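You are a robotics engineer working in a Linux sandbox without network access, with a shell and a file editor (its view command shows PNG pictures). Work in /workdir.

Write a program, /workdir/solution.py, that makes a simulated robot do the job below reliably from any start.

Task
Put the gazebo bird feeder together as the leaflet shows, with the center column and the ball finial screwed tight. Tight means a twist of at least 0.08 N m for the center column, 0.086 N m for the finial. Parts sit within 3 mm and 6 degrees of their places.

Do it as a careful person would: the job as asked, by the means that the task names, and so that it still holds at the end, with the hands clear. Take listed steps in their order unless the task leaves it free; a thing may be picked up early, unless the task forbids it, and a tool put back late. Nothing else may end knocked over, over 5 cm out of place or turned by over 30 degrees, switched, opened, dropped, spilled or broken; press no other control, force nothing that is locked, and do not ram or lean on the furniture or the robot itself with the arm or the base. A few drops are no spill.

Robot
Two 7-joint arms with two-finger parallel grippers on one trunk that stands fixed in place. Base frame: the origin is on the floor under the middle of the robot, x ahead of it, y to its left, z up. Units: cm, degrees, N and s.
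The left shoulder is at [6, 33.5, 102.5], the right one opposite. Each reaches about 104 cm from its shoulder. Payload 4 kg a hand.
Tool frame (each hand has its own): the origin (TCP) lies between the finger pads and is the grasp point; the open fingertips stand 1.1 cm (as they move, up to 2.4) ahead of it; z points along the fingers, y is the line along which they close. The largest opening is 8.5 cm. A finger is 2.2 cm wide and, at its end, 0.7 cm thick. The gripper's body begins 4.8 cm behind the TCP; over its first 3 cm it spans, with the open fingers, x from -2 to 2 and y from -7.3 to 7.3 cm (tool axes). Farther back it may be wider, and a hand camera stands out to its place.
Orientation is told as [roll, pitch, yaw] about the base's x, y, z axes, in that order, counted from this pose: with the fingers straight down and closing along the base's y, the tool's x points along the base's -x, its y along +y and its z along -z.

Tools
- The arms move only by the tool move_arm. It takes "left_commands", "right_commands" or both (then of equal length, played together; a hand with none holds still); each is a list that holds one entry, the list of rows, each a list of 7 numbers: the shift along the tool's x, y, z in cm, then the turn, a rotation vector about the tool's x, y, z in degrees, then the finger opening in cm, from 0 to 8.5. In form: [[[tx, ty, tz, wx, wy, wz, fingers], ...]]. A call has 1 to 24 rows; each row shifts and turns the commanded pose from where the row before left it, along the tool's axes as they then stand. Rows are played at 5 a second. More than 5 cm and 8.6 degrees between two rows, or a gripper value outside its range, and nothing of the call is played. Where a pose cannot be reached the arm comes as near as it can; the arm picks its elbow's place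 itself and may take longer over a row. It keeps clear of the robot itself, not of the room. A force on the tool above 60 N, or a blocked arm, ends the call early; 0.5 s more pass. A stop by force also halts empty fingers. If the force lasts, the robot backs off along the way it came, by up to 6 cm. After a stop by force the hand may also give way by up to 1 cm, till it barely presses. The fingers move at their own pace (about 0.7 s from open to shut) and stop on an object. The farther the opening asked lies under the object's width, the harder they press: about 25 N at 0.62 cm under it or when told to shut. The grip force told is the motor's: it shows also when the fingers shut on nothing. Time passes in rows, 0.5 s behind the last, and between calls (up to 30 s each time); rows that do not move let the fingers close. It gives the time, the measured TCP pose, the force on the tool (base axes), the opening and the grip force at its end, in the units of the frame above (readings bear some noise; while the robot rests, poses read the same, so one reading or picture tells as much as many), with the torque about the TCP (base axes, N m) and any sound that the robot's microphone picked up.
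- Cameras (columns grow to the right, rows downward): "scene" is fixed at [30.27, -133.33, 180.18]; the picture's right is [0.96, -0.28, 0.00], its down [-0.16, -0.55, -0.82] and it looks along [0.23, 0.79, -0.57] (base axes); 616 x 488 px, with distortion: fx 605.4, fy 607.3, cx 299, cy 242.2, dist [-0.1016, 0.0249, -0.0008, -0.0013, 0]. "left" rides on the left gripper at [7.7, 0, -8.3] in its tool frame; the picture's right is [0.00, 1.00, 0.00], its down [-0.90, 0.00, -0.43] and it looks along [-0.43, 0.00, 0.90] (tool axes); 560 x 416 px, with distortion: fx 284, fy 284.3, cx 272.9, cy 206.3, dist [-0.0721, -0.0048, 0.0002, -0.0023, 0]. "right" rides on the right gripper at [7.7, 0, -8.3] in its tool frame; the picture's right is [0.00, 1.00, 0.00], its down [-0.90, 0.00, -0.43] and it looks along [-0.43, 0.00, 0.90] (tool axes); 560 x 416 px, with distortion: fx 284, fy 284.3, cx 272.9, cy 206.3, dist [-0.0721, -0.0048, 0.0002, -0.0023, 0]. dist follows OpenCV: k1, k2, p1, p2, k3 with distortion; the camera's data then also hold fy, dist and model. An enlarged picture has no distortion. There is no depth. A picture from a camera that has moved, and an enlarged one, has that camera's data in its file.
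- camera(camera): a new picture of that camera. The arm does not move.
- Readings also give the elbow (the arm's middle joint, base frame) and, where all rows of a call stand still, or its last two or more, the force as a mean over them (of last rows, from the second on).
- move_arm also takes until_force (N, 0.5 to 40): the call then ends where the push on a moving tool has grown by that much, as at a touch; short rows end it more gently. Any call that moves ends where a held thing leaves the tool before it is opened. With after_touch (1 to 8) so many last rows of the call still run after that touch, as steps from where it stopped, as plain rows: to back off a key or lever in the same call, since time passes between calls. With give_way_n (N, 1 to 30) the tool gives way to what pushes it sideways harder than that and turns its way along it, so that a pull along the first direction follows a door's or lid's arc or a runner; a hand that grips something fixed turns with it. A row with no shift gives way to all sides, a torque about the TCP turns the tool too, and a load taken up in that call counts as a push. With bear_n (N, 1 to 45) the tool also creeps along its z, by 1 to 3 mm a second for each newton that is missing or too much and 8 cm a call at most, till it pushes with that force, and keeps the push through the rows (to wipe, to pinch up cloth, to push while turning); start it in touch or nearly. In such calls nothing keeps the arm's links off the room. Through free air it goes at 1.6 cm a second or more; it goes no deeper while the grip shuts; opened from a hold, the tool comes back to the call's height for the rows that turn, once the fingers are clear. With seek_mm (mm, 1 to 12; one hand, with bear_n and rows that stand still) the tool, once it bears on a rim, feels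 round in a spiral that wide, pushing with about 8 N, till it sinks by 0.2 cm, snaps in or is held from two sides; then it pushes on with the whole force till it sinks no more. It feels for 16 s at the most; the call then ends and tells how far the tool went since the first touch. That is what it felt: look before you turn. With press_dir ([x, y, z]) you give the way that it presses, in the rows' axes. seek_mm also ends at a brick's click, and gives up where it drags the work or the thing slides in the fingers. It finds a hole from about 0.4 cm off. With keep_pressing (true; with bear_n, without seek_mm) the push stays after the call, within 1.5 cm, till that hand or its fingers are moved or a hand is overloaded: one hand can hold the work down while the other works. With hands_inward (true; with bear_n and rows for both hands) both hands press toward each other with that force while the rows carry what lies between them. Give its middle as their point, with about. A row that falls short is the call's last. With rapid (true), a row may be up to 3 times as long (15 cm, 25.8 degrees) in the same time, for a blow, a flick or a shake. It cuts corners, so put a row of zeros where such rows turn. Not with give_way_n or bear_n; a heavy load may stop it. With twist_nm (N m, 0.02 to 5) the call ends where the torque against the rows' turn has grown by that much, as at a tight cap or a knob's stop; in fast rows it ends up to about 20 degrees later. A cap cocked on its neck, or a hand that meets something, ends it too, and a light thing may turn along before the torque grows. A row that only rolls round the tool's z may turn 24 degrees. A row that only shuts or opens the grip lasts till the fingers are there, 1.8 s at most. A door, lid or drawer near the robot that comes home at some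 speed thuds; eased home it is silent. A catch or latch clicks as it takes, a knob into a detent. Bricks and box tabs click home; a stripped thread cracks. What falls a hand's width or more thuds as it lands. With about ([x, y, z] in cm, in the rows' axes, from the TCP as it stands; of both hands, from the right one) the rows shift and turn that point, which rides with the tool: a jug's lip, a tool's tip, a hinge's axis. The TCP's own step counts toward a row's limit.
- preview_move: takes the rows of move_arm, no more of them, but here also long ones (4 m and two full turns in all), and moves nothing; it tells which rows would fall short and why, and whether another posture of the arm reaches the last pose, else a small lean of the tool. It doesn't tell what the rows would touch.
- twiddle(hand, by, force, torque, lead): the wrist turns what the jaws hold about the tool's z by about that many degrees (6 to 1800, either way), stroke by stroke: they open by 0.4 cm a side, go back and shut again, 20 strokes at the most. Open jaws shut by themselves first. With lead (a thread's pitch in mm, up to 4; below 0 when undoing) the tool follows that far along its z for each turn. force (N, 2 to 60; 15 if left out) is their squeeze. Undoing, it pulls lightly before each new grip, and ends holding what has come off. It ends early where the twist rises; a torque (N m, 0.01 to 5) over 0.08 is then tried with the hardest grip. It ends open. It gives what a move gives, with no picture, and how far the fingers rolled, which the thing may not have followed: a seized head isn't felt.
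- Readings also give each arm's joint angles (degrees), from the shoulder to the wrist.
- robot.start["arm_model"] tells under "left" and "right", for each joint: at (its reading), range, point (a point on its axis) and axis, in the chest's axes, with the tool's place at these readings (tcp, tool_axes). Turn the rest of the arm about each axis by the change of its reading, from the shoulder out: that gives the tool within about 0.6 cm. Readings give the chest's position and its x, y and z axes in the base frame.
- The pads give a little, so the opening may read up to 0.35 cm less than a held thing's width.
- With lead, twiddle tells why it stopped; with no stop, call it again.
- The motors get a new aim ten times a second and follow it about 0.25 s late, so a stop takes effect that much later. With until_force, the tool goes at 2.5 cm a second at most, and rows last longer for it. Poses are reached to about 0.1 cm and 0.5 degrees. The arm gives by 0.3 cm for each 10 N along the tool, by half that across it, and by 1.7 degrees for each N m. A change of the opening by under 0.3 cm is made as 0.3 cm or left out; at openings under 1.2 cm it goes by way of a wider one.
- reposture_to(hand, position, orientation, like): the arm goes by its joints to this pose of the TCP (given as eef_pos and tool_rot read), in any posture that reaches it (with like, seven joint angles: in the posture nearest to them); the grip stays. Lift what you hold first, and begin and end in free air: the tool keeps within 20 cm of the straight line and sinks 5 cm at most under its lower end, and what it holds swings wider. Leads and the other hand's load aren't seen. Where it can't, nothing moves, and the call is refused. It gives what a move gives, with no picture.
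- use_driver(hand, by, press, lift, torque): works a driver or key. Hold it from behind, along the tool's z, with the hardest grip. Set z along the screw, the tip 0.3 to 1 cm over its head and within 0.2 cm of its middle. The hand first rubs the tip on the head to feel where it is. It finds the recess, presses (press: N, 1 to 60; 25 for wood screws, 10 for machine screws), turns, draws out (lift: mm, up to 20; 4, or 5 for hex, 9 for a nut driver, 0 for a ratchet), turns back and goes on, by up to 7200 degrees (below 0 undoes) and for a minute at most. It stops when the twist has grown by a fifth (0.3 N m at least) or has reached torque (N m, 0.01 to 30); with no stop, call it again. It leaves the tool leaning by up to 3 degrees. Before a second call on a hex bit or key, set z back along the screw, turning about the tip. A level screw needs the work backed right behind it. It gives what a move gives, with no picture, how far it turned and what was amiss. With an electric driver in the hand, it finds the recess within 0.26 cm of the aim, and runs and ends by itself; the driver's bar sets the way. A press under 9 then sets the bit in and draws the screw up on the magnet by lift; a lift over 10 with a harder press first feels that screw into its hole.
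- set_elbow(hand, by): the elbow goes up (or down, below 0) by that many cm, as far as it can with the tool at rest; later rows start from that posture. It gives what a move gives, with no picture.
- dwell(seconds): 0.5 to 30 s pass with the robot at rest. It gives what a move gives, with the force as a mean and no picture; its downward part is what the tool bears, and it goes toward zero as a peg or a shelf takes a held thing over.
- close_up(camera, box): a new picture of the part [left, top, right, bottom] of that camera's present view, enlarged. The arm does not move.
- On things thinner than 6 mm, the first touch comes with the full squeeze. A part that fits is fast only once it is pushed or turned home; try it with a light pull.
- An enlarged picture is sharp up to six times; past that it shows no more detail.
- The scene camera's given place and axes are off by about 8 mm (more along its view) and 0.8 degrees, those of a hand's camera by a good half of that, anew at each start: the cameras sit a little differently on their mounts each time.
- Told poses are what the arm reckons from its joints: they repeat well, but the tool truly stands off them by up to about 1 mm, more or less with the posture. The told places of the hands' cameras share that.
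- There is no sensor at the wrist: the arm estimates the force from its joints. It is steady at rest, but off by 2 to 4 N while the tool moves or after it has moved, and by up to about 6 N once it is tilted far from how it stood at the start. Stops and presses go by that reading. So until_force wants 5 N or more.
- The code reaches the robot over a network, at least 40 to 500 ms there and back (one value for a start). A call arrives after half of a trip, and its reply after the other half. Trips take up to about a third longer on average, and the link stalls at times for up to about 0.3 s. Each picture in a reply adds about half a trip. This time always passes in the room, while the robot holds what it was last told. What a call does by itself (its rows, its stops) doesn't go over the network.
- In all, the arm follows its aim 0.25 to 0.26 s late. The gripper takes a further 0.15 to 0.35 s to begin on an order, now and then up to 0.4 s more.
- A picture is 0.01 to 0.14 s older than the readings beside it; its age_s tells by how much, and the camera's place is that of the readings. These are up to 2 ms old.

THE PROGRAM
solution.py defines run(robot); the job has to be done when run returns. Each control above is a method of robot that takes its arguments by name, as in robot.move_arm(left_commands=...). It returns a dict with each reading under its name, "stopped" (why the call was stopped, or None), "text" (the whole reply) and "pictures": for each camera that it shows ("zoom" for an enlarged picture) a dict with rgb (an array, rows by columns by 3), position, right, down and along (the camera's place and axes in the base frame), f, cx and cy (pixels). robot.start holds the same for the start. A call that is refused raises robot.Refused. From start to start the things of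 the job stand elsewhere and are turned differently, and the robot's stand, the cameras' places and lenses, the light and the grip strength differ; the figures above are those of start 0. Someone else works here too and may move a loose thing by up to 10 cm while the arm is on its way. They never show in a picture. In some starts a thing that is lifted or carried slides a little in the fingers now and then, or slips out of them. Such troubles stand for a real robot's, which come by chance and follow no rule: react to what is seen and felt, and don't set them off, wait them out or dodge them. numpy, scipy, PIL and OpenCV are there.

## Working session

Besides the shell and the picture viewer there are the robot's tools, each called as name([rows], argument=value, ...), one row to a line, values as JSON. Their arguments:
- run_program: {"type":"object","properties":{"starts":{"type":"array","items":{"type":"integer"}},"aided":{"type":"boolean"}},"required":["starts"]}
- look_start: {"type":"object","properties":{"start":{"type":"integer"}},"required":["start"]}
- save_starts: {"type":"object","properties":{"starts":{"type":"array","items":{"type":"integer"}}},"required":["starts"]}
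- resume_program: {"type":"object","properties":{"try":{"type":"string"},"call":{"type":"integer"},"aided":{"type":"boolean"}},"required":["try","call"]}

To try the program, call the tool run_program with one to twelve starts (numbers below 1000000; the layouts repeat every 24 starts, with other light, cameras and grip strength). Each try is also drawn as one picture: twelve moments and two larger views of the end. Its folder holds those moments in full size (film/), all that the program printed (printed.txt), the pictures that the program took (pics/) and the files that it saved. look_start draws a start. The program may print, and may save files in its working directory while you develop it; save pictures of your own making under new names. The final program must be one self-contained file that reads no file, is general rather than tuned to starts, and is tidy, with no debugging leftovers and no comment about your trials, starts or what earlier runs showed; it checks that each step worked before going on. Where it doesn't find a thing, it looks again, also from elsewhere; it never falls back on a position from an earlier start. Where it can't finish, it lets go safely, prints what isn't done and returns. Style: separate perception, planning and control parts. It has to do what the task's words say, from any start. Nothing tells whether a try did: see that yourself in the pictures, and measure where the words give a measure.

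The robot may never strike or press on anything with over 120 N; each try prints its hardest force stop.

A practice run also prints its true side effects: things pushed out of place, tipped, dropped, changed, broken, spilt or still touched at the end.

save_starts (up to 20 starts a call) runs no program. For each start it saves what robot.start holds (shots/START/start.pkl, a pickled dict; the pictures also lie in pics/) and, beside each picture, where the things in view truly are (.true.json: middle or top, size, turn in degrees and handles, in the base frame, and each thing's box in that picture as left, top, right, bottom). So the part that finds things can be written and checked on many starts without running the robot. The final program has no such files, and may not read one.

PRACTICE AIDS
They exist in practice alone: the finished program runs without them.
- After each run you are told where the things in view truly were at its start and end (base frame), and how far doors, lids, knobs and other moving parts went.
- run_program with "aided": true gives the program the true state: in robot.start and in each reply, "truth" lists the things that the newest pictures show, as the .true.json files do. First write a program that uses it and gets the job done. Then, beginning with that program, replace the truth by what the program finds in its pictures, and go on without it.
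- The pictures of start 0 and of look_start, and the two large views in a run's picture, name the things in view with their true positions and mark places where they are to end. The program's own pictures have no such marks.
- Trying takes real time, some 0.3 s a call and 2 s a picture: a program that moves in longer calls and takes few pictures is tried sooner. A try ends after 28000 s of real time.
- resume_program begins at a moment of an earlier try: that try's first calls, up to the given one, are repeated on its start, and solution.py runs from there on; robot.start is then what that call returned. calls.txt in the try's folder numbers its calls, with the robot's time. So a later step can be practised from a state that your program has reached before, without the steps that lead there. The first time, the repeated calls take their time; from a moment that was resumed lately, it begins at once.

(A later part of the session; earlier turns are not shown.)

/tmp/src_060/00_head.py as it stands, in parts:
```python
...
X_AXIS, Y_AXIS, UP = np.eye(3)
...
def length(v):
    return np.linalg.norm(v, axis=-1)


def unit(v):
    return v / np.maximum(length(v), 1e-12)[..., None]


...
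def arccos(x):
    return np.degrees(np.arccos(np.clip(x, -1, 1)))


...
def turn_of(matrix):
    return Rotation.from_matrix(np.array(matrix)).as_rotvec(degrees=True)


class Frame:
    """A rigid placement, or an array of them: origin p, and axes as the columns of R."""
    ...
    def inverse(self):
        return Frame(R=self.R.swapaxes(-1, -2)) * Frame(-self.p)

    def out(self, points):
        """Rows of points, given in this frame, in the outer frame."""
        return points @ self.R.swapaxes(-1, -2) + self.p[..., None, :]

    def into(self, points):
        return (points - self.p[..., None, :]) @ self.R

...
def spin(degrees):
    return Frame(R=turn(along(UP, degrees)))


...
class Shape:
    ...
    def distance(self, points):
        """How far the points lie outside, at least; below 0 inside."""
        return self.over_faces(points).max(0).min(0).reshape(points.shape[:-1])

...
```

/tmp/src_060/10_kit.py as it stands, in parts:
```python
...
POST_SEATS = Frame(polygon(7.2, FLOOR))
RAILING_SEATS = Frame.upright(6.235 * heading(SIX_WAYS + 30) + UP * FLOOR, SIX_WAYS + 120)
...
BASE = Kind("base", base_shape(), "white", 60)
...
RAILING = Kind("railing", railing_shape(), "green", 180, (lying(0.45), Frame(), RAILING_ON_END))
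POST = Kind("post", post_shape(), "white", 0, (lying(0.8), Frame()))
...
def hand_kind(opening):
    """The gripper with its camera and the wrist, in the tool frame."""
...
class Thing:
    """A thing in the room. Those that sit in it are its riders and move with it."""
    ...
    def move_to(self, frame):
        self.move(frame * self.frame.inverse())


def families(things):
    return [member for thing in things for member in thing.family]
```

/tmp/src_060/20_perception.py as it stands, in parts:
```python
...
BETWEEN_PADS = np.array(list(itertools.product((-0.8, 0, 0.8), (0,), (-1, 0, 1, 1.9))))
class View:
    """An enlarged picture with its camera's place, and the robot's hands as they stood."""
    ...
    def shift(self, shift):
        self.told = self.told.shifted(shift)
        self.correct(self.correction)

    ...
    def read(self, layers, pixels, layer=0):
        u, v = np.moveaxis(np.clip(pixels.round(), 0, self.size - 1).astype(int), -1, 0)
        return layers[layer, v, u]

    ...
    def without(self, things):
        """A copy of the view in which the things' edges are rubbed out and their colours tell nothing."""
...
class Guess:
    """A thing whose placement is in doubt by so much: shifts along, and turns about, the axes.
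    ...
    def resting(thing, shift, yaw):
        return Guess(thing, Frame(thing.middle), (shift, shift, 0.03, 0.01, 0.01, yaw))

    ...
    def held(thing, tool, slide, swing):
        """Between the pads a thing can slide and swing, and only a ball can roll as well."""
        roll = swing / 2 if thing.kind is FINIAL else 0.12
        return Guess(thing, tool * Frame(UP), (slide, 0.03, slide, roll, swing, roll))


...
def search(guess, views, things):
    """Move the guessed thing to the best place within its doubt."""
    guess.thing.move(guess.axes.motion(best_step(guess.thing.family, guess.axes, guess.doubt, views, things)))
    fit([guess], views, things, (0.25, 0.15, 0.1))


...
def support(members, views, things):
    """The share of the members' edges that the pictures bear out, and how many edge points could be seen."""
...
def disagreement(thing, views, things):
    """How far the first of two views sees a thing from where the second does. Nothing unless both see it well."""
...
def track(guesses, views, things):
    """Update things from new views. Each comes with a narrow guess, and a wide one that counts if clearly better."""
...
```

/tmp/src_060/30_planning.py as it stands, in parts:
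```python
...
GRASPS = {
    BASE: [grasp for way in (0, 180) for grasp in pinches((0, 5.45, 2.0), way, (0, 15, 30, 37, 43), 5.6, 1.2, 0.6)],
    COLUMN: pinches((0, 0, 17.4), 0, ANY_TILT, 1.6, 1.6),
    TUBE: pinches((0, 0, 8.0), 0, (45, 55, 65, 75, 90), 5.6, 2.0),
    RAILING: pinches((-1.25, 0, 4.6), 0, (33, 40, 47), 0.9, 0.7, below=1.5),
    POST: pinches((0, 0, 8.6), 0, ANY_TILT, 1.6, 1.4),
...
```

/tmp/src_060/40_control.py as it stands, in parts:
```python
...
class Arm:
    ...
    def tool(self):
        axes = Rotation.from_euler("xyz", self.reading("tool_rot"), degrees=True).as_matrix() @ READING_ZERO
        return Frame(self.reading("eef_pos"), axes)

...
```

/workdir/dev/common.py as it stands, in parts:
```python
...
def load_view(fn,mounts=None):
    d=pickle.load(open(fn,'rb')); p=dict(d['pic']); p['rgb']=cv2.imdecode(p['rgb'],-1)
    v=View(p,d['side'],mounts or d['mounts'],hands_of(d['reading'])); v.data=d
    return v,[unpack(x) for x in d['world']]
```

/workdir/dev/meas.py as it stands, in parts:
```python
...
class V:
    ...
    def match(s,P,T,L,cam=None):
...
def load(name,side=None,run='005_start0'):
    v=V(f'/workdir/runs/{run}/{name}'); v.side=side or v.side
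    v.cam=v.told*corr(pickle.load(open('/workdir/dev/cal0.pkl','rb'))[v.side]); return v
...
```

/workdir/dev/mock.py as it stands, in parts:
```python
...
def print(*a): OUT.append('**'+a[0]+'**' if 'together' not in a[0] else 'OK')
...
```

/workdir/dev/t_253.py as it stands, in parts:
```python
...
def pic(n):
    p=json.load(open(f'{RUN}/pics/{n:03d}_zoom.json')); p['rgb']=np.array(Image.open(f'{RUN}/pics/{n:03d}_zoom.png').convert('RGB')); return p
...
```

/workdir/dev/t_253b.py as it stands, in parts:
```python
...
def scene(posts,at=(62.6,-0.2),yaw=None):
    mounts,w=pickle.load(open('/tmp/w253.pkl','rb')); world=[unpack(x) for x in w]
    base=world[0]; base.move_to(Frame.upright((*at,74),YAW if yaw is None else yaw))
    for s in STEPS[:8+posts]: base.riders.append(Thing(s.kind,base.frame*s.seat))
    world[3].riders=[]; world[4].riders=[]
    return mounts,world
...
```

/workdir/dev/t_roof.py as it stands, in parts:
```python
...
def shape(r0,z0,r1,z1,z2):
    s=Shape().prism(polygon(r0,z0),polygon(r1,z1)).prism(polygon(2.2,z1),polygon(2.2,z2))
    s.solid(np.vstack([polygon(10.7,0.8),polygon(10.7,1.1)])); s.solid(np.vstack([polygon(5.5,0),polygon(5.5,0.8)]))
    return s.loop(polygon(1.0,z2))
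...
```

View /workdir/m1.png

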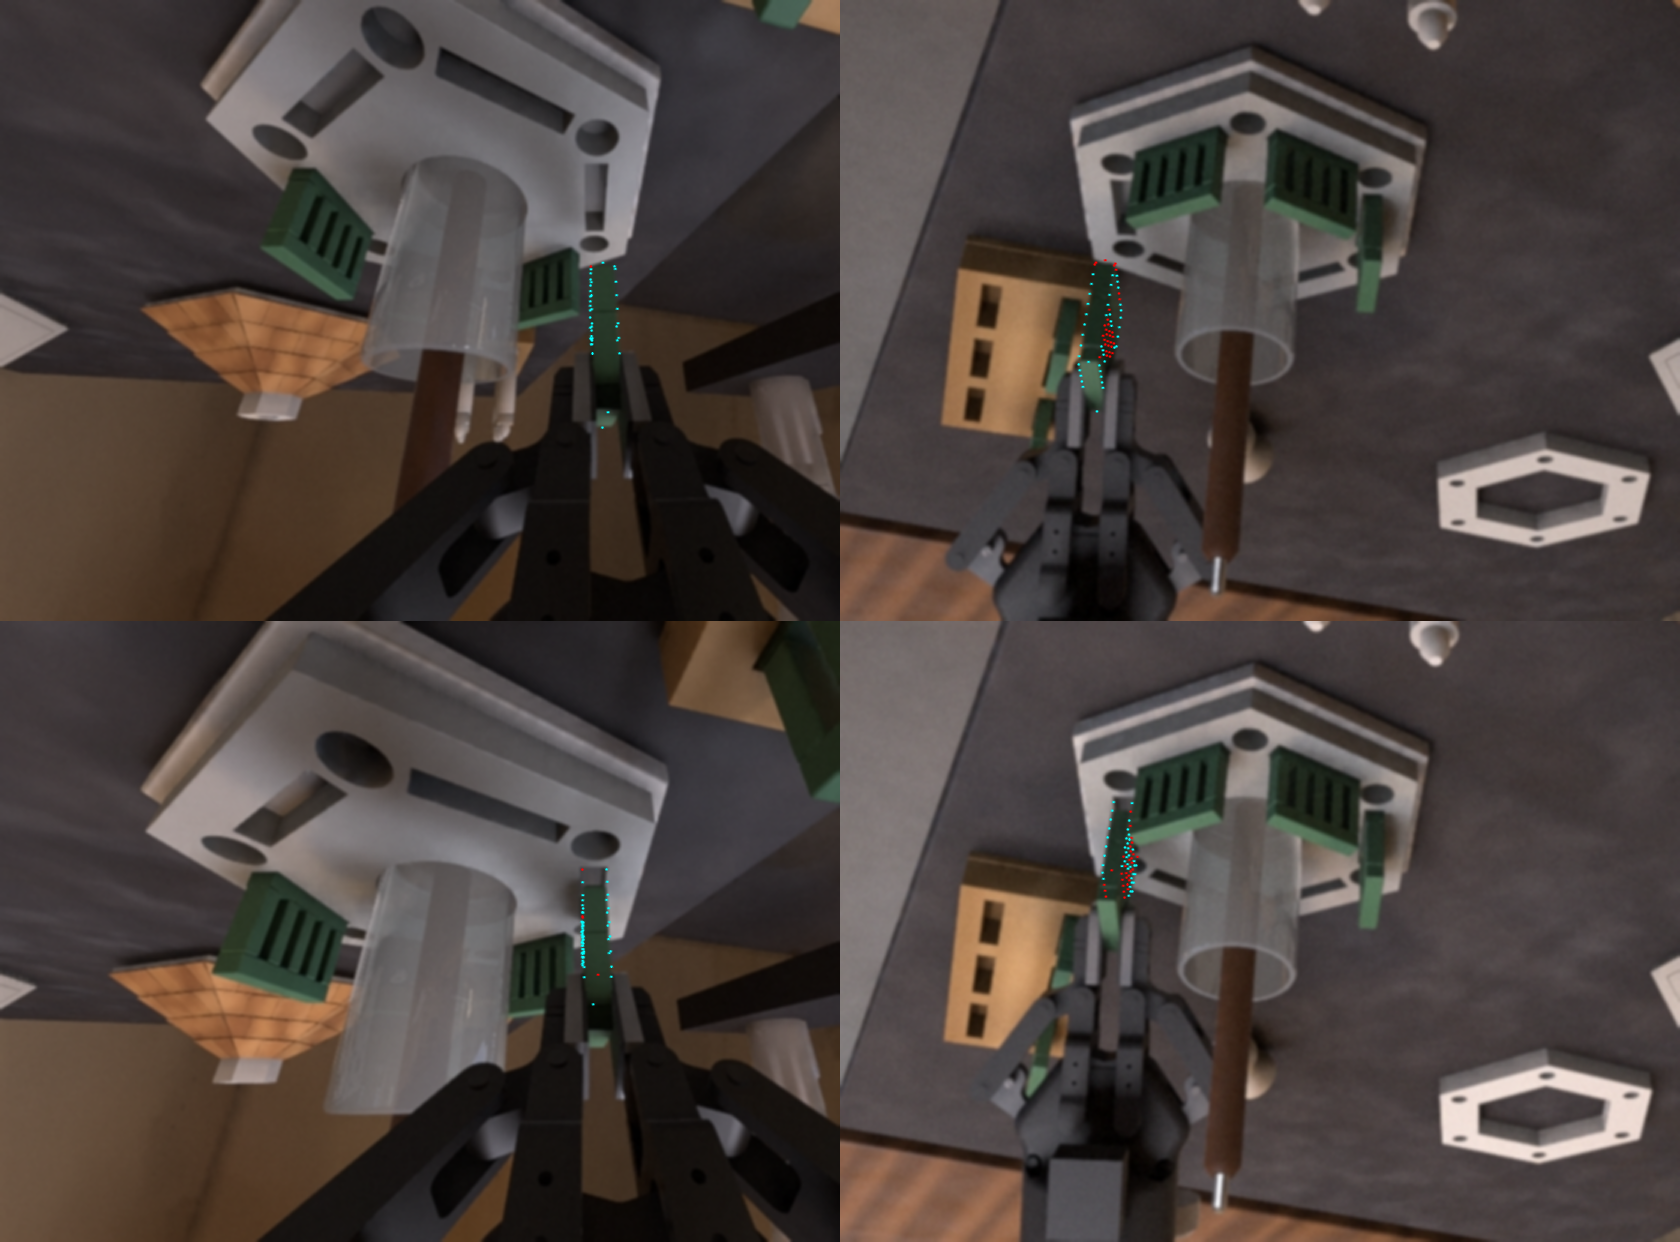

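```bash
cd /workdir; grep -n "def plan_lookout" -B22 -A50 src/30_planning.py; cat dev/corpus.py; ls dev; cat dev/t_slide.py | head -60; ls runs | awk -F_ '{print $1}' | uniq -c | tail -30 | tr '\n' ' '; du -sh runs; df -h . | tail -1; nproc
```

```text
597-
598-def parked(side):
599-    """Where an idle hand waits, out of the other's way and with the table in view."""
600-    return tool_frame((50, 38 * SIDES[side], 110), 115 * SIDES[side], -25)
601-
602-
603-def plan_tour(side, part, eyes, things, other_limbs):
604-    """Placements, higher than the part could stand, from which that hand sees it from other sides than those eyes."""
605-    target, hand = part.middle, hand_kind(8.5).shape
606-    azimuths, pitches, distances = np.mgrid[0:360:20, -45:61:15, 26:47:10].reshape(3, -1)
607-    tools = watching(target, azimuths, pitches, distances[:, None])
608-    ahead, tallest = tools.out(hand.corners)[..., 0].max(1), np.ptp(part.kind.shape.skin, axis=0).max()
609-    tools = tools[(strain(side, tools) < 1) & (arm_gap(side, tools, other_limbs) > 8) & (ahead > 40)
610-                  & (headroom(hand, tools) > tallest + 7)]
611-    tools = tools[clearance(hand, tools, skins(things), 6.0) > 5]
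612-    sights, taken, tour = (tools * CAMERA_ON_TOOL).p - target, [UP] + [unit(eye - target) for eye in eyes], []
613-    for _ in range(min(len(tools), 3)):
614-        tour.append(np.argmax(arccos(unit(sights) @ np.transpose(taken)).min(1) / length(sights)))
615-        taken.append(unit(sights[tour[-1]]))
616-    return tools[tour]
617-
618-
619:def plan_lookout(side, tool, part, things, other_limbs):
620-    """A placement, a straight and roomy way off, from which that hand sees clearly more of the part, or None."""
621-    points, skin = skins(things), part.skin
622-
623-    def roomy(way):
624-        return (strain(side, way).max() < 2.5 and arm_gap(side, way, other_limbs).min() > 8
625-                and clearance(hand_kind(8.5).shape, way, points, 6.0).min() > 5)
626-
627-    azimuths, pitches = np.mgrid[70:171:20, 45:76:15].reshape(2, -1)
628-    lookouts = watching(part.middle, SIDES[side] * azimuths, pitches, 45)
629-    tools = Frame.join([tool] + [lookout for lookout in lookouts if roomy(between(tool, lookout, 6))])
630-    seen = [in_sight(eye, skin, [t for t in things if t is not part]).mean() for eye in (tools * CAMERA_ON_TOOL).p]
631-    return tools[int(np.argmax(seen))] if seen[0] < 0.6 * max(seen) else None
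632-
633-
import re,glob,pickle,numpy as np,os
out=[]
for f in sorted(glob.glob('/workdir/runs/*/log.txt')):
    run=f.split('/')[-2]
    if int(run[:3])<23: continue
    looks=[];ctx='';first=False
    for l in open(f):
        m=re.match(r'(\d+) +look ([lr])',l)
        if m:
            n=int(m[1]); looks=looks+[n] if looks and looks[-1]==n-1 else [n]; continue
        if l.startswith('#'): ctx=l.split()[1]; first=True
        m=re.match(r"  track (.+?) \[.*moved \[(.*?)\] \[(.*?)\] sup \[(.*?)\]",l)
        if m and ctx in('insert','put_down') and m[1]!='base' and os.path.exists(f'/workdir/runs/{run}/v{looks[0]:04d}.pkl'):
            d=np.array(m[2].split(),float); r=np.array(m[3].split(),float); s=[tuple(map(float,x)) for x in re.findall(r'([\d.]+)/(\d+)',m[4])]
            c=sum(b for a,b in s); out.append((run,tuple(looks),m[1],np.linalg.norm(d),np.linalg.norm(r),sum(a*b for a,b in s)/max(c,1),c,first)); first=False
pickle.dump(out,open('/workdir/dev/corpus.pkl','wb')); print(len(out))
for k in sorted({o[2] for o in out}):
    x=[o for o in out if o[2]==k and int(o[0][:3])>=40]; print(k,len(x),'support pct',np.percentile([o[5] for o in x],[1,5,25,50,75]).round(2),'count',np.percentile([o[6] for o in x],[1,5,50]))
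for o in out:
    if o[7] and (o[3]>.7 or o[4]>6): print(o[0],o[1],o[2],'%.2f %.1f sup %.2f/%d'%o[3:7])
cal0.pkl
common.py
corpus.pkl
corpus.py
drops.py
drops_025.json
drops_026.json
ed.py
ends.py
falls
fs.py
hard.pkl
held.py
ins.py
lasts.py
legs.py
m24.py
m_base.py
m_base2.py
m_parts.py
m_parts2.py
meas.py
mock.py
mr.py
noway_33372.pkl
noway_33500.pkl
ov.py
pics.py
rect.py
regs.py
sheet.py
slides.py
st.py
t_186.py
t_219.py
t_219b.py
t_219c.py
t_219d.py
t_219e.py
t_219f.py
t_230.py
t_230b.py
t_230c.py
t_253.py
t_253b.py
t_253c.py
t_253d.py
t_aside.py
t_basereach.py
t_cal.py
t_disc.py
t_dry.py
t_fall.py
t_find.py
t_find2.py
t_gauge.py
t_hard.py
t_held.py
t_ik.py
t_ik2.py
t_insp.py
t_leaf.py
t_noway.py
t_pick.py
t_plan.py
t_post.py
t_rail.py
t_reach.py
t_reg.py
t_reg2.py
t_reg3.py
t_reg4.py
t_ringreach.py
t_roll.py
t_roof.py
t_self.py
t_slide.py
t_slide2.py
t_survey.py
t_table.py
t_v.py
t_wedge.py
t_why.py
tail.py
twist.py
twist2.py
twist3.py
worlds.pkl
worlds.py
x_drop.py
x_far.py
x_flip.py
x_force.py
x_open.py
x_rake.py
x_swung.py
x_tq.py
x_tq2.py
x_tq3.py
exec(open('/workdir/dev/common.py').read())
C=pickle.load(open('/workdir/dev/corpus.pkl','rb')); part=int(sys.argv[1])
sel=[o for o in C if (int(o[0][:3])>=35 and o[5]<0.78) or (o[7] and o[4]>6)]
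print(len(sel))
for run,ns,name,d,r,s,c,first in sel[part::int(sys.argv[2])]:
    vs=[load_view(f'/workdir/runs/{run}/v{n:04d}.pkl') for n in ns]; w=vs[0][1]; views=[v for v,_ in vs]; things=families(w)
    cands=[(length(t.middle-h.frame.p),t,h) for t in w if t.kind.name==name for h in views[0].hands]
    _,t,h=min(cands,key=lambda x:x[0]); tool=h.frame; base=next(t for t in w if t.kind is BASE)
    if len(views)==2: views[1].shift(disagreement(base,views,things))
    track([(Guess.resting(base, 0.15, 1), Guess.resting(base, 0.8, 12)),(Guess.held(t,tool,.06,.6),Guess.held(t,tool,.5,6))],views,things)
    exp=t.frame; s0,c0=support([t],views,things); F=[]; t0=time.time()
    for z in (-3,-2,-1,1,2,3):
        t.move_to(exp*Frame(UP*z)); search(Guess.held(t,tool,.4,2),views,things); s1,c1=support([t],views,things)
        F.append(((s1-.55)*c1-(s0-.55)*c0,(s1-s0)*c1,s1,c1,(exp.inverse()*t.frame).p[2]))
    far=[f for f in F if abs(f[4])>.4] or [(0,0,0,0,0)]
    print(run,ns[0],name,'%.2f/%d'%(s0,c0),'| gain %.0f %.0f -> %.2f/%d slide %.1f'%max(far),'%.1fs'%(time.time()-t0),flush=True)
      1 032       1 033       1 034       8 035       1 036       1 037       1 038       1 039       8 040       2 041       1 042       4 043       1 044       8 045       1 046       4 047       3 048       8 049       3 050       1 051       1 052       8 053       8 054       8 055       8 056       8 057       8 059       1 060       8 061       8 062 9.5G	runs
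/dev/vda        252G   11G   71G  14% /
2
```

```bash
cd /workdir; python3 - <<'E'
import glob,re,collections,numpy as np
S=collections.defaultdict(list)
for f in sorted(glob.glob('runs/*/log.txt')):
    if int(f.split('/')[1][:3])<40: continue
    L=open(f).read().split('\n')
    for i,l in enumerate(L):
        m=re.match(r'  TRY (.+?) \[(.*?)\].* (True|False)$',l)
        if m and re.match(r'\d+ ',L[i-1]):
            F=re.search(r'F \[(.*?)\]',L[i-1]); F0=re.search(r'F \[(.*?)\]',L[i-2])
            if not F or not F0: continue
            S[m[1],m[3]].append(('FORCE' in L[i-1],float(m[2].split()[2]),float(F[1].split()[2])-float(F0[1].split()[2]),f.split('/')[1],L[i-1].split()[0]))
for k,v in sorted(S.items()):
    a=np.array([x[:3] for x in v],float)
    print(k,len(v),'force stop %.2f'%a[:,0].mean(),'z',np.percentile(a[:,1],[0,5,50,95,100]).round(2),'dF stop',np.percentile(a[a[:,0]==1,2],[0,5,50,95]) if a[:,0].any() else '', 'dF nostop',np.percentile(a[a[:,0]==0,2],[0,5,50,95]) if (a[:,0]==0).any() else '')
    if k[1]=='True': print('    ',[(x[3],x[4],x[1],x[2]) for x in v if not x[0]][:8])
E
grep -n "TRY railing" -B4 -A3 runs/059_start237/log.txt | cut -c1-200 | head -40
```

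```text
('center column', 'True') 51 force stop 1.00 z [0.44 0.49 0.54 0.59 0.68] dF stop [-2.  -0.5  1.   2. ] dF nostop 
     []
('eave ring', 'True') 49 force stop 0.24 z [-0.04 -0.01  0.05  0.12  0.17] dF stop [0.  0.  2.  3.9] dF nostop [1.  1.8 4.  6. ]
     [('045_start36', '653', -0.03, 4.0), ('045_start38', '661', 0.04, 6.0), ('045_start39', '728', 0.06, 5.0), ('045_start40', '884', 0.11, 5.0), ('045_start42', '743', 0.12, 3.0), ('045_start43', '658', 0.08, 5.0), ('050_start20', '680', 0.1, 3.0), ('050_start22', '661', -0.04, 3.0)]
('finial', 'False') 15 force stop 1.00 z [0.98 0.99 1.07 1.22 1.27] dF stop [-2.  -1.3  0.   2. ] dF nostop 
('finial', 'True') 49 force stop 1.00 z [0.53 0.55 0.62 0.68 0.71] dF stop [-2. -1.  1.  2.] dF nostop 
     []
('post', 'False') 19 force stop 1.00 z [1.18 1.23 1.88 1.91 1.94] dF stop [-5.  -5.  -3.   1.1] dF nostop 
('post', 'True') 295 force stop 0.43 z [-0.04  0.03  0.1   0.18  0.32] dF stop [-2.   -1.    1.    2.65] dF nostop [1. 3. 4. 6.]
     [('045_start36', '479', 0.09, 5.0), ('045_start36', '532', 0.08, 5.0), ('045_start36', '559', 0.11, 4.0), ('045_start36', '623', 0.01, 5.0), ('045_start37', '469', 0.08, 5.0), ('045_start37', '496', 0.1, 4.0), ('045_start37', '521', 0.11, 6.0), ('045_start37', '550', 0.1, 4.0)]
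('railing', 'False') 49 force stop 1.00 z [0.28 0.3  1.15 1.62 1.66] dF stop [-4. -2.  0.  2.] dF nostop 
('railing', 'True') 300 force stop 0.45 z [-0.1  -0.04  0.05  0.22  0.33] dF stop [-1.  -0.3  1.   3. ] dF nostop [0. 1. 4. 5.]
     [('045_start36', '314', -0.01, 1.0), ('045_start36', '373', 0.11, 5.0), ('045_start36', '418', 0.02, 4.0), ('045_start36', '447', -0.02, 5.0), ('045_start37', '264', 0.01, 4.0), ('045_start37', '339', 0.05, 3.0), ('045_start37', '400', 0.01, 3.0), ('045_start37', '439', 0.05, 4.0)]
('roof', 'True') 49 force stop 0.63 z [-0.01  0.02  0.13  0.28  0.35] dF stop [-2.  -1.5  1.   2. ] dF nostop [2.  2.  4.5 6. ]
     [('050_start23', '760', 0.09, 2.0), ('054_start177', '768', 0.13, 3.0), ('054_start179', '676', 0.15, 4.0), ('055_start183', '740', 0.05, 5.0), ('055_start185', '684', 0.04, 4.0), ('055_start189', '716', 0.03, 5.0), ('055_start191', '883', 0.07, 6.0), ('056_start193', '722', 0.03, 4.0)]
('seed tube', 'False') 3 force stop 1.00 z [1.34 1.35 1.43 1.49 1.5 ] dF stop [0. 0. 0. 0.] dF nostop 
('seed tube', 'True') 51 force stop 0.45 z [0.   0.02 0.06 0.12 0.12] dF stop [-2.   0.1  2.   3. ] dF nostop [2.   2.35 4.   5.  ]
     [('045_start36', '246', 0.01, 5.0), ('045_start39', '237', 0.05, 5.0), ('046_start41', '53', 0.07, 2.0), ('053_start166', '247', 0.07, 4.0), ('053_start168', '274', 0.12, 4.0), ('053_start170', '257', 0.04, 3.0), ('053_start171', '358', 0.05, 4.0), ('053_start172', '268', 0.08, 4.0)]
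380-  track railing [70.85  6.17 77.28] yaw -96.9 lean [0.1 0.3] moved [-0.02 -0.05 -0.08] [-0.4  0.   0. ] sup ['0.95/37', '0.97/75'] 
381-287    r 1r [70.71  3.95 82.9 ] -97/-48.2/0.1 F [ 1. -0. -0.] Tz 0.16 g 0.89 31 q [  9  64  -9  61 -51  50 -76] t 602.6  
382-288    r 5r [70.63  4.03 82.44] -97/-48.2/0.1 F [ 2.  0. -0.] Tz 0.28 g 0.89 30 q [  9  64  -9  61 -51  50 -76] t 604.2  
383-289    r 13r [70.64  3.98 80.89] -97/-48.1/0.1 F [2. 0. 4.] Tz 0.22 g 0.89 31 q [  9  66 -10  61 -52  49 -74] t 607.4  
384:  TRY railing [-0.01  0.    0.01] -0.1 [-0.3  0. ] True
385-290    r 1r [70.56  3.91 80.6 ] -97/-48.1/0.1 F [ 1.  0. -1.] Tz 0.13 g 1.59 0 q [  8  66 -10  62 -52  49 -74] t 608.6  
386-291    r 8r [70.02 -1.25 85.36] -97/-48.1/0.1 F [ 1. -0.  0.] Tz 0.02 g 1.59 0 q [  4  60  -9  66 -51  53 -74] t 610.8  
387-# inspect | call 291 real 876
--
445-  track railing [62.8  10.88 77.32] yaw 18.2 lean [0.1 0.4] moved [ 0.03  0.05 -0.04] [0. 0. 0.] sup ['0.96/24', '0.93/40'] 
446-336    l 1r [60.77 10.1  82.95] 18/39.9/0.3 F [-3. -3.  1.] Tz 0.18 g 0.89 31 q [  57   46   28  104   50   17 -105] t 696.2  
447-337    l 5r [60.75 10.11 82.53] 18/39.9/0.3 F [-1. -3.  5.] Tz 0.35 g 0.89 31 q [  58   47   29  104   50   17 -105] t 697.8  
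448-338    l 13r [60.76 10.15 80.9 ] 18/40.0/0.2 F [-1. -2.  6.] Tz 0.34 g 0.89 30 q [  59   49   31  104   51   14 -107] t 701.0  
449:  TRY railing [-0.03 -0.03 -0.05] -0.3 [0.3 0.2] True
450-339    l 1r [60.75 10.14 80.89] 18/39.9/0.3 F [-0. -2.  3.] Tz 0.33 g 1.59 0 q [  59   49   31  104   51   14 -107] t 702.6  
451-340    l 8r [56.5   8.75 86.09] 18/40.0/0.3 F [-1. -2.  2.] Tz 0.21 g 1.59 0 q [  63   40   29  108   48   22 -104] t 704.8  
452-# inspect | call 340 real 992
--
487-  track railing [58.65  6.27 77.35] yaw -101.9 lean [ 0.1 -0.1] moved [-0.04 -0.   -0.  ] [ 0.1 -0.  -0. ] sup ['1.00/35', '0.96/74'] 
488-365    r 1r [58.15  4.18 82.81] -102/-47.0/0.6 F [ 1. -1. -0.] Tz -0.04 g 0.89 30 q [  8  51 -15  96 -73  30 -52] t 744.3  
489-366    r 5r [58.15  4.15 82.46] -102/-47.0/0.6 F [ 1. -1.  0.] Tz 0.09 g 0.89 31 q [  8  51 -16  96 -74  30 -52] t 745.9  
490-367    r 13r [58.24  4.18 80.87] -102/-47.0/0.6 F [-0. -1.  4.] Tz 0.16 g 0.89 30 q [  7  53 -17  96 -76  28 -48] t 749.1  
491:  TRY railing [-0.03  0.07  0.03] 0.1 [-0.  -0.6] True
492-368    r 1r [58.21  4.19 80.55] -102/-47.0/0.6 F [ 1.  0. -0.] Tz 0.19 g 1.59 0 q [  7  54 -17  96 -76  28 -48] t 750.3  
493-369    r 8r [57.12 -0.8  85.44] -102/-47.0/0.7 F [ 1. -1. -1.] Tz -0.04 g 1.59 0 q [  3  46 -14 101 -71  34 -52] t 752.5  
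494-# inspect | call 369 real 1051
--
535-  track railing [60.47  0.74 77.41] yaw 137.7 lean [-0.2 -0.3] moved [-0.07  0.05 -0.02] [0.1 0.2 0. ] sup ['1.00/12', '0.88/40'] 
536-400    r 1r [59.1   1.8  82.86] -42/33.1/-0.1 F [ 1. -1. -1.] Tz 0.0 g 0.89 31 q [ 59  57  22  67  18  58 -98] t 802.4  
537-401    r 5r [59.18  1.86 82.65] -42/33.1/0.0 F [ 1.  1. -1.] Tz -0.01 g 0.89 31 q [ 59  58  22  67  17  58 -98] t 804.0  
538-402    r 13r [59.2   1.83 81.11] -42/33.1/0.0 F [ 1. -1.  4.] Tz 0.04 g 0.89 31 q [ 59  59  22  68  17  56 -99] t 807.2  
539:  TRY railing [0.01 0.04 0.12] 0.1 [0.2 0.1] True
540-403    r 1r [59.19  1.83 81.11] -42/33.2/0.0 F [ 2. -0. -1.] Tz 0.03 g 1.59 0 q [ 59  59  22  68  17  56 -99] t 809.1  
541-404    r 8r [56.31  4.45 86.64] -42/33.1/0.0 F [ 2.  1. -1.] Tz -0.09 g 1.59 0 q [ 62  55  22  65  17  64 -98] t 811.3  
542-# inspect | call 404 real 1128
--
585-  track railing [66.68 -0.92 77.34] yaw 18.0 lean [-0.4 -0.1] moved [-0.02  0.04  0.07] [ 0.1 -0.2  0.1] sup ['1.00/25', '0.77/52'] 
586-437    l 1r [64.61 -1.68 82.85] 18/40.1/-0.2 F [-1. -1.  2.] Tz 0.28 g 0.89 31 q [ 57  54  20  80  36  34 -93] t 867.7  
587-438    l 5r [64.6  -1.69 82.42] 18/40.1/-0.2 F [-1. -2.  2.] Tz 0.38 g 0.89 30 q [ 57  54  20  80  36  34 -93] t 869.3  
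588-439    l 13r [64.64 -1.68 80.97] 18/40.2/-0.2 F [-2. -2.  3.] Tz 0.26 g 0.89 31 q [ 57  56  21  81  36  32 -94] t 872.6 stopped in row 13 (left hand): FORCE 
```

```bash
cd /workdir; cat dev/t_slide2.py; cat dev/t_219c.py | head -50; grep -n "def y\b\|def z\b\|def x\b\|def yaw" src/00_head.py
```

```text
exec(open('/workdir/dev/common.py').read())
ims=[]
for run,ns,name in (('059_start230',(246,247),'seed tube'),('026_start73',(70,71),'center column'),('055_start186',(321,322),'railing'),('059_start230',(289,290),'seed tube'),('059_start230',(269,270),'seed tube'),('025_start72',(630,631),'post')):
    vs=[load_view(f'/workdir/runs/{run}/v{n:04d}.pkl') for n in ns]; w=vs[0][1]; views=[v for v,_ in vs]; things=families(w)
    _,t,h=min([(length(t.middle-h.frame.p),t,h) for t in w if t.kind.name==name for h in views[0].hands],key=lambda x:x[0]); tool=h.frame; base=next(t for t in w if t.kind is BASE)
    views[1].shift(disagreement(base,views,things))
    track([(Guess.resting(base, 0.15, 1), Guess.resting(base, 0.8, 12)),(Guess.held(t,tool,.06,.6),Guess.held(t,tool,.5,6))],views,things)
    exp=t.frame; s0=support([t],views,things); s=find_held(t,tool,views,things); d=exp.inverse()*t.frame
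    print(run,ns,name,'%.2f/%d'%s0,'%.2f'%s,d.p,turn_of(d.R).round(1),'tcp in part',(t.frame.inverse()*tool).p)
    overlay(views,[t],things,out='/tmp/o.png'); im=Image.open('/tmp/o.png'); ims.append(im.resize((im.width*2//3,im.height*2//3)))
W=max(m.width for m in ims);H=max(m.height for m in ims)
o=Image.new('RGB',(W*2,H*3))
for i,m in enumerate(ims): o.paste(m,((i%2)*W,(i//2)*H))
o.save('/workdir/m1.png')
import sys; sys.argv+=['y','z']
exec(open('/workdir/dev/t_219b.py').read())
for seed in range(5):
    DICE=np.random.default_rng(seed+1)
    mounts={s:np.zeros(6) for s in SIDES}; views=[]
    for n,s in zip((26,29,32,40,43,46),['left']*3+['right']*3):
        o='right' if s=='left' else 'left'
        views.append(View(pic(n),s,mounts,[Thing(hand_kind(8.5),tool(n,s)),Thing(hand_kind(8.5),parked(o))]))
    calibrate(views); print(seed,mounts)
    _,world=scene(); base=world[0]
    part=Thing(POST,tool(900,'left')*HOLD.inverse()); world.append(part); things=families(world); last=tool(900,'left')
    for n in (900,904,910):
        views=views_of(n,mounts); T=tool(n,'left'); part.move(T*last.inverse()); last=T
        track([(Guess.resting(base,.15,1),Guess.resting(base,.8,12)),(Guess.held(part,T,.06,.6),Guess.held(part,T,.5,6))],views,things)
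        print('  ',n,'base',base.frame.p,'%.2f'%support(base.family,views,things)[0],'post',part.frame.p,part.frame.z,['%.2f/%d'%support([part],[v],things) for v in views])
    keep=part.frame; out=[]
    for swing in range(-105,106,15):
        part.move_to((T*Frame(UP)).motion(np.r_[0,0,0,0,swing,0])*keep); search(Guess.held(part,T,.8,8),views,things)
        s,c=support([part],views,things); out.append('%d:%.0f'%(arccos(part.frame.z[2])*np.sign(swing),(s-.55)*c))
    print('    ',*out)
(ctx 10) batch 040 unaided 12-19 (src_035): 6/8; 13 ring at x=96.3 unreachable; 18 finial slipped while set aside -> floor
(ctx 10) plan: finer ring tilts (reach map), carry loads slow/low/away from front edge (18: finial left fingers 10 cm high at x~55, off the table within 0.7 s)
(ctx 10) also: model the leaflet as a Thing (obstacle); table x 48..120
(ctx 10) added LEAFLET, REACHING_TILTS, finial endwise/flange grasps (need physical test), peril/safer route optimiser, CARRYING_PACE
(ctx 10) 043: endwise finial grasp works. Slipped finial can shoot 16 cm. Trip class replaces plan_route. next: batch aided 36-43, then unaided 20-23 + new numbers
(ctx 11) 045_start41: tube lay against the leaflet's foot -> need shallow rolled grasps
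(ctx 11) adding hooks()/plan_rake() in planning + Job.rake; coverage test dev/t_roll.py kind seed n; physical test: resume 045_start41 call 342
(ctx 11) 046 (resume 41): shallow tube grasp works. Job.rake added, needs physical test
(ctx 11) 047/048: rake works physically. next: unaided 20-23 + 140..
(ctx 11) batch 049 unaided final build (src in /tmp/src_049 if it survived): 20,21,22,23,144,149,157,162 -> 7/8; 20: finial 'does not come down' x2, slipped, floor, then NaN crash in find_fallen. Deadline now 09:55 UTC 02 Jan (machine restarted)
117:    def z(self):
121:    def yaw(self):
```

```bash
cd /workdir
cat > dev/t_slide3.py <<'E'
import sys; sys.argv+=['x','y']
exec(open('/workdir/dev/t_253b.py').read())
YAW=-9
def case253(n,m):
    mounts,world=scene(-3,(62.43,-0.82)); T=tool(n,'right')
    hands=[Thing(hand_kind(0.9),T),Thing(hand_kind(8.5),tool(m,'left'))]
    views=[View(pic(n),'right',mounts,hands),View(pic(m),'left',mounts,hands[::-1])]
    base=world[0]; seat=base.frame*RAILING_SEATS[3]
    g=min(GRASPS[RAILING],key=lambda g:min(length(turn_of((seat*spin(a)*g.tool).R@T.R.T)) for a in (0,180)))
    part=Thing(RAILING,T*g.tool.inverse()); world.append(part)
    return views,part,T,base,families(world)
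def logged(run,ns,name):
    vs=[load_view(f'/workdir/runs/{run}/v{n:04d}.pkl') for n in ns]; w=vs[0][1]; views=[v for v,_ in vs]; things=families(w)
    _,t,h=min([(length(t.middle-h.frame.p),t,h) for t in w if t.kind.name==name for h in views[0].hands],key=lambda x:x[0])
    return views,t,h.frame,next(t for t in w if t.kind is BASE),things
def prepared(c):
    views,t,T,base,things=case253(*c) if len(c)==2 else logged(*c)
    if len(views)==2: views[1].shift(disagreement(base,views,things))
    track([(Guess.resting(base, 0.15, 1), Guess.resting(base, 0.8, 12)),(Guess.held(t,T,.06,.6),Guess.held(t,T,.5,6))],views,things)
    return views,t,T,base,things
CASES=((446,447),(446,447),(446,447),('059_start230',(246,247),'seed tube'),('026_start73',(70,71),'center column'),('055_start186',(321,322),'railing'),('059_start230',(289,290),'seed tube'),('059_start230',(269,270),'seed tube'),('025_start72',(630,631),'post'))
if sys.argv[1]=='x':
  for c in CASES:
    views,t,T,base,things=prepared(c); exp=t.frame
    t0=time.time(); left=[v.without([x for x in things if x is not t]) for v in views]; t1=time.time()
    for name,V in (('raw',views),('left',left)):
        t.move_to(exp); s0,c0=support([t],V,things); F=[]
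        for z in (-3,-2,-1,1,2,3):
            t.move_to(exp*Frame(UP*z)); search(Guess.held(t,T,.4,2),V,things); s1,c1=support([t],V,things)
            if t.kind.shape.distance(t.frame.into(T.out(BETWEEN_PADS))).min() < 0.3:
                F.append(((s1-.55)*c1-max(s0-.55,0)*c0,(s1-s0)*c1,s1,c1,(exp.inverse()*t.frame).p[2]))
        print(c,name,'%.2f/%d'%(s0,c0),'| merit %.0f gain %.0f -> %.2f/%d slide %.1f'%max(F),'%.1f'%(t1-t0))
E
python3 dev/t_slide3.py
```

```text
(446, 447) raw 0.65/111 | merit 15 gain 15 -> 0.78/116 slide -0.8 0.1
(446, 447) left 0.47/111 | merit 1 gain 11 -> 0.56/116 slide -0.8 0.1
(446, 447) raw 0.65/111 | merit 15 gain 13 -> 0.75/134 slide -1.8 0.1
(446, 447) left 0.47/111 | merit 1 gain 11 -> 0.56/116 slide -0.8 0.1
(446, 447) raw 0.65/111 | merit 15 gain 15 -> 0.78/116 slide -0.8 0.1
(446, 447) left 0.47/111 | merit 1 gain 11 -> 0.56/116 slide -0.8 0.1
('059_start230', (246, 247), 'seed tube') raw 0.63/154 | merit 42 gain 39 -> 0.84/185 slide -2.3 0.1
('059_start230', (246, 247), 'seed tube') left 0.55/154 | merit 39 gain 40 -> 0.76/184 slide -2.3 0.1
('026_start73', (70, 71), 'center column') raw 0.78/164 | merit 22 gain 26 -> 0.96/147 slide -2.2 0.1
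('026_start73', (70, 71), 'center column') left 0.60/164 | merit 36 gain 37 -> 0.87/141 slide -2.5 0.1
('055_start186', (321, 322), 'railing') raw 0.67/69 | merit 12 gain 13 -> 0.87/63 slide -1.2 0.1
('055_start186', (321, 322), 'railing') left 0.65/69 | merit 15 gain 15 -> 0.88/67 slide -1.3 0.1
('059_start230', (289, 290), 'seed tube') raw 0.68/149 | merit -0 gain 1 -> 0.68/142 slide -0.3 0.1
('059_start230', (289, 290), 'seed tube') left 0.57/149 | merit -2 gain -2 -> 0.56/144 slide -0.4 0.1
('059_start230', (269, 270), 'seed tube') raw 0.21/126 | merit -27 gain 6 -> 0.28/98 slide 2.1 0.1
('059_start230', (269, 270), 'seed tube') left 0.18/126 | merit -29 gain 1 -> 0.20/82 slide 3.6 0.1
('025_start72', (630, 631), 'post') raw 0.56/124 | merit 12 gain 12 -> 0.66/125 slide -1.9 0.1
('025_start72', (630, 631), 'post') left 0.48/124 | merit 2 gain 10 -> 0.56/124 slide -1.0 0.1
```

```bash
cd /workdir; cat > dev/t_tip.py <<'E'
exec(open('/workdir/dev/common.py').read())
import re
cases=[]
for f in sorted(glob.glob('/workdir/runs/*/log.txt')):
    run=f.split('/')[-2]
    if int(run[:3])<45: continue
    looks=[];on=False
    for l in open(f):
        if l.startswith('# inspect'): on=True; looks=[]
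        m=re.match(r'(\d+) +look ([lr])',l)
        if m and on: looks.append(int(m[1]))
        if l.startswith('  INSPECT'):
            on=False
            if l.split()[1] in('railing','post') and os.path.exists(f'/workdir/runs/{run}/v{looks[0]:04d}.pkl'): cases.append((run,looks,l.split()[1]))
print(len(cases),flush=True)
out=[]
for run,ns,name in cases[int(sys.argv[1])::int(sys.argv[2])]:
    vs=[load_view(f'/workdir/runs/{run}/v{n:04d}.pkl') for n in ns]; w=vs[0][1]; views=[v for v,_ in vs]; things=families(w)
    base=next(t for t in w if t.kind is BASE)
    part=min((t for t in w if t.kind.name==name),key=lambda t:length(t.frame.p-base.frame.p))
    if len(views)==2: views[1].shift(disagreement(base,views,things))
    track([(Guess.resting(base, 0.15, 1), Guess.resting(base, 0.8, 12))],views,things)
    seats=base.frame*(RAILING_SEATS if name=='railing' else POST_SEATS)
    part.move_to(seats[int(np.argmin(length(seats.p-part.frame.p)))])
    for r in [r for r in base.riders+[part] if r.kind in(RAILING,POST)]:
        seat=r.frame; s0,c0=support([r],views,things); s1,c1,o=s0,c0,Frame()
        if s0<0.75 and c0>60:
            V=[copy.copy(v) for v in views]
            for _ in range(2): search(Guess(r,r.frame*Frame(UP*2),(.4,.1,.4,2,10,1)),V,things)
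            s1,c1=support([r],V,things); o=seat.inverse()*r.frame
        r.move_to(seat); out.append((run,ns[0],r.kind.name,r is part,s0,c0,s1,c1,*o.p,arccos(o.z[2])))
pickle.dump(out,open(f'/tmp/tip{sys.argv[1]}.pkl','wb'))
E
(timeout 560 python3 dev/t_tip.py 0 3 & timeout 560 python3 dev/t_tip.py 1 3; wait); python3 - <<'E'
import pickle,numpy as np
o=sum((pickle.load(open(f'/tmp/tip{i}.pkl','rb')) for i in (0,1)),[])
print(len(o))
for k in('railing','post'):
    x=[a for a in o if a[2]==k and a[5]>100]; print(k,len(x),np.percentile([a[4] for a in x],[0,.1,1,5,50]).round(2))
for a in sorted(o,key=lambda a:-(a[6]-a[4])*min(a[5],a[7]))[:25]: print(*a[:4],'%.2f/%d -> %.2f/%d  %.2f %.2f %.2f tilt %.1f'%a[4:],'gain %.0f'%((a[6]-a[4])*min(a[5],a[7])))
E
```

```text
595
595
2403
railing 1316 [0.6  0.61 0.69 0.76 0.9 ]
post 358 [0.54 0.57 0.69 0.75 0.86]
055_start191 330 railing True 0.73/166 -> 0.92/162  0.03 -0.02 -0.03 tilt 0.8 gain 30
055_start189 509 railing False 0.58/84 -> 0.90/84  -0.70 0.40 0.70 tilt 5.3 gain 27
059_start227 562 post True 0.69/155 -> 0.85/156  -0.02 -0.10 0.05 tilt 0.3 gain 25
059_start233 772 railing False 0.69/161 -> 0.84/153  -0.00 0.18 -0.06 tilt 1.7 gain 23
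055_start189 588 post True 0.54/156 -> 0.68/156  -0.12 -0.02 -0.11 tilt 1.2 gain 22
045_start42 505 railing False 0.69/124 -> 0.83/151  0.09 0.56 0.04 tilt 5.8 gain 17
045_start42 651 railing False 0.71/170 -> 0.81/177  0.01 -0.19 -0.09 tilt 1.9 gain 17
054_start176 594 railing False 0.64/162 -> 0.75/159  -0.14 -0.29 0.04 tilt 3.3 gain 17
056_start205 393 railing True 0.72/185 -> 0.82/165  0.39 0.05 0.64 tilt 19.4 gain 16
059_start219 521 railing False 0.74/169 -> 0.83/168  -0.11 -0.14 0.02 tilt 1.1 gain 15
054_start177 586 railing False 0.74/122 -> 0.85/137  -0.16 0.14 -0.21 tilt 2.3 gain 14
053_start173 600 post True 0.75/147 -> 0.84/148  -0.07 0.02 0.08 tilt 0.1 gain 14
050_start20 552 post True 0.75/158 -> 0.84/158  0.15 0.25 0.13 tilt 2.0 gain 14
050_start20 583 post False 0.72/85 -> 0.88/83  0.02 0.13 0.27 tilt 2.5 gain 13
055_start184 480 railing False 0.72/90 -> 0.88/83  -0.07 0.39 -0.04 tilt 4.4 gain 13
056_start207 585 post True 0.73/160 -> 0.81/160  -0.12 -0.04 0.06 tilt 0.2 gain 13
055_start189 588 railing False 0.68/170 -> 0.76/177  -0.02 -0.23 -0.03 tilt 2.3 gain 13
059_start236 515 post True 0.74/130 -> 0.83/130  0.01 -0.03 0.10 tilt 0.5 gain 12
045_start36 562 railing False 0.69/89 -> 0.82/122  -0.97 -0.66 -0.49 tilt 11.6 gain 12
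053_start166 757 railing False 0.65/110 -> 0.76/125  0.61 0.23 -0.01 tilt 8.0 gain 12
055_start182 567 post True 0.73/105 -> 0.83/105  -0.04 -0.04 0.06 tilt 0.2 gain 10
053_start168 561 railing False 0.72/127 -> 0.80/132  -0.11 0.13 -0.29 tilt 2.8 gain 10
055_start184 585 railing False 0.74/115 -> 0.83/100  0.07 0.12 -0.06 tilt 0.9 gain 9
059_start227 591 post True 0.73/104 -> 0.82/104  0.08 -0.00 0.06 tilt 0.4 gain 9
045_start39 579 railing False 0.72/136 -> 0.79/135  -0.02 0.01 -0.08 tilt 1.0 gain 9
```

```bash
cd /workdir; python3 - <<'E'
s=open('dev/t_tip.py').read()
a=s.index("    for r in [r for r in base.riders+[part]")
s=s[:a]+'''    for j,v in enumerate(views):
        sb=support(base.family,[v],things)[0]
        for r in [r for r in base.riders+[part] if r.kind in(RAILING,POST)]:
            out.append((run,ns[j],r.kind.name,r is part,j,*support([r],[v],things),sb,abs(unit(v.camera.p-r.middle)@r.frame.R[:,1])))
pickle.dump(out,open(f'/tmp/tipv{sys.argv[1]}.pkl','wb'))
'''
open('dev/t_tip2.py','w').write(s)
E
(timeout 570 python3 dev/t_tip2.py 0 2 & timeout 570 python3 dev/t_tip2.py 1 2; wait); python3 - <<'E'
import pickle,numpy as np
o=sum((pickle.load(open(f'/tmp/tipv{i}.pkl','rb')) for i in (0,1)),[])
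print(len(o))
for k in('railing','post'):
  for j in (0,1):
    x=[a for a in o if a[2]==k and a[6]>60 and a[4]==j]; print(k,j,len(x),np.percentile([a[5] for a in x],[0,.1,1,5,50]).round(2),np.percentile([a[5]/a[7] for a in x],[0,.1,1,5,50]).round(2))
for a in sorted([a for a in o if a[6]>60],key=lambda a:a[5])[:30]: print(*a[:5],'%.2f/%d base %.2f face %.2f'%a[5:])
E
```

```text
595
595
7700
railing 0 1538 [0.48 0.52 0.64 0.75 0.91] [0.57 0.62 0.75 0.85 1.01]
railing 1 1969 [0.4  0.49 0.58 0.68 0.92] [0.5  0.55 0.67 0.78 1.04]
post 0 537 [0.5  0.54 0.68 0.76 0.89] [0.62 0.67 0.77 0.87 1.  ]
post 1 695 [0.46 0.53 0.6  0.73 0.86] [0.59 0.62 0.71 0.85 0.98]
059_start230 723 railing False 1 0.40/72 base 0.81 face 0.16
060_start230 71 railing False 1 0.44/84 base 0.81 face 0.16
053_start168 684 post False 1 0.46/80 base 0.78 face 0.05
056_start204 501 railing False 0 0.48/65 base 0.82 face 0.10
054_start174 321 railing True 1 0.49/85 base 0.89 face 0.14
059_start233 799 railing False 1 0.50/84 base 0.80 face 0.16
055_start189 588 post True 0 0.50/78 base 0.81 face 0.25
060_start230 46 railing False 1 0.51/84 base 0.81 face 0.16
055_start191 330 railing True 0 0.51/82 base 0.91 face 0.01
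045_start43 548 railing False 1 0.52/85 base 0.83 face 0.11
059_start235 514 railing False 0 0.52/65 base 0.81 face 0.09
053_start168 506 railing False 1 0.53/78 base 0.82 face 0.15
056_start210 417 railing False 1 0.54/80 base 0.86 face 0.14
055_start189 509 railing False 0 0.54/65 base 0.79 face 0.09
059_start236 545 railing False 0 0.54/65 base 0.82 face 0.09
053_start169 529 railing False 1 0.54/85 base 0.84 face 0.14
045_start43 494 railing False 1 0.55/85 base 0.84 face 0.11
053_start166 643 railing False 1 0.55/85 base 0.86 face 0.07
059_start219 494 railing False 1 0.55/85 base 0.85 face 0.10
055_start189 589 post True 1 0.56/78 base 0.88 face 0.30
059_start227 563 post True 1 0.56/78 base 0.90 face 0.71
045_start43 354 railing True 1 0.56/85 base 0.89 face 0.11
056_start204 551 railing False 1 0.56/85 base 0.87 face 0.11
056_start205 422 railing False 1 0.57/90 base 0.86 face 0.08
054_start176 595 railing False 1 0.57/90 base 0.82 face 0.06
056_start207 534 railing False 0 0.57/65 base 0.82 face 0.09
056_start210 530 railing False 1 0.57/84 base 0.85 face 0.14
054_start180 499 railing False 0 0.57/63 base 0.81 face 0.08
056_start210 447 railing False 1 0.57/84 base 0.87 face 0.14
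054_start174 505 post False 1 0.57/68 base 0.80 face 0.41
```

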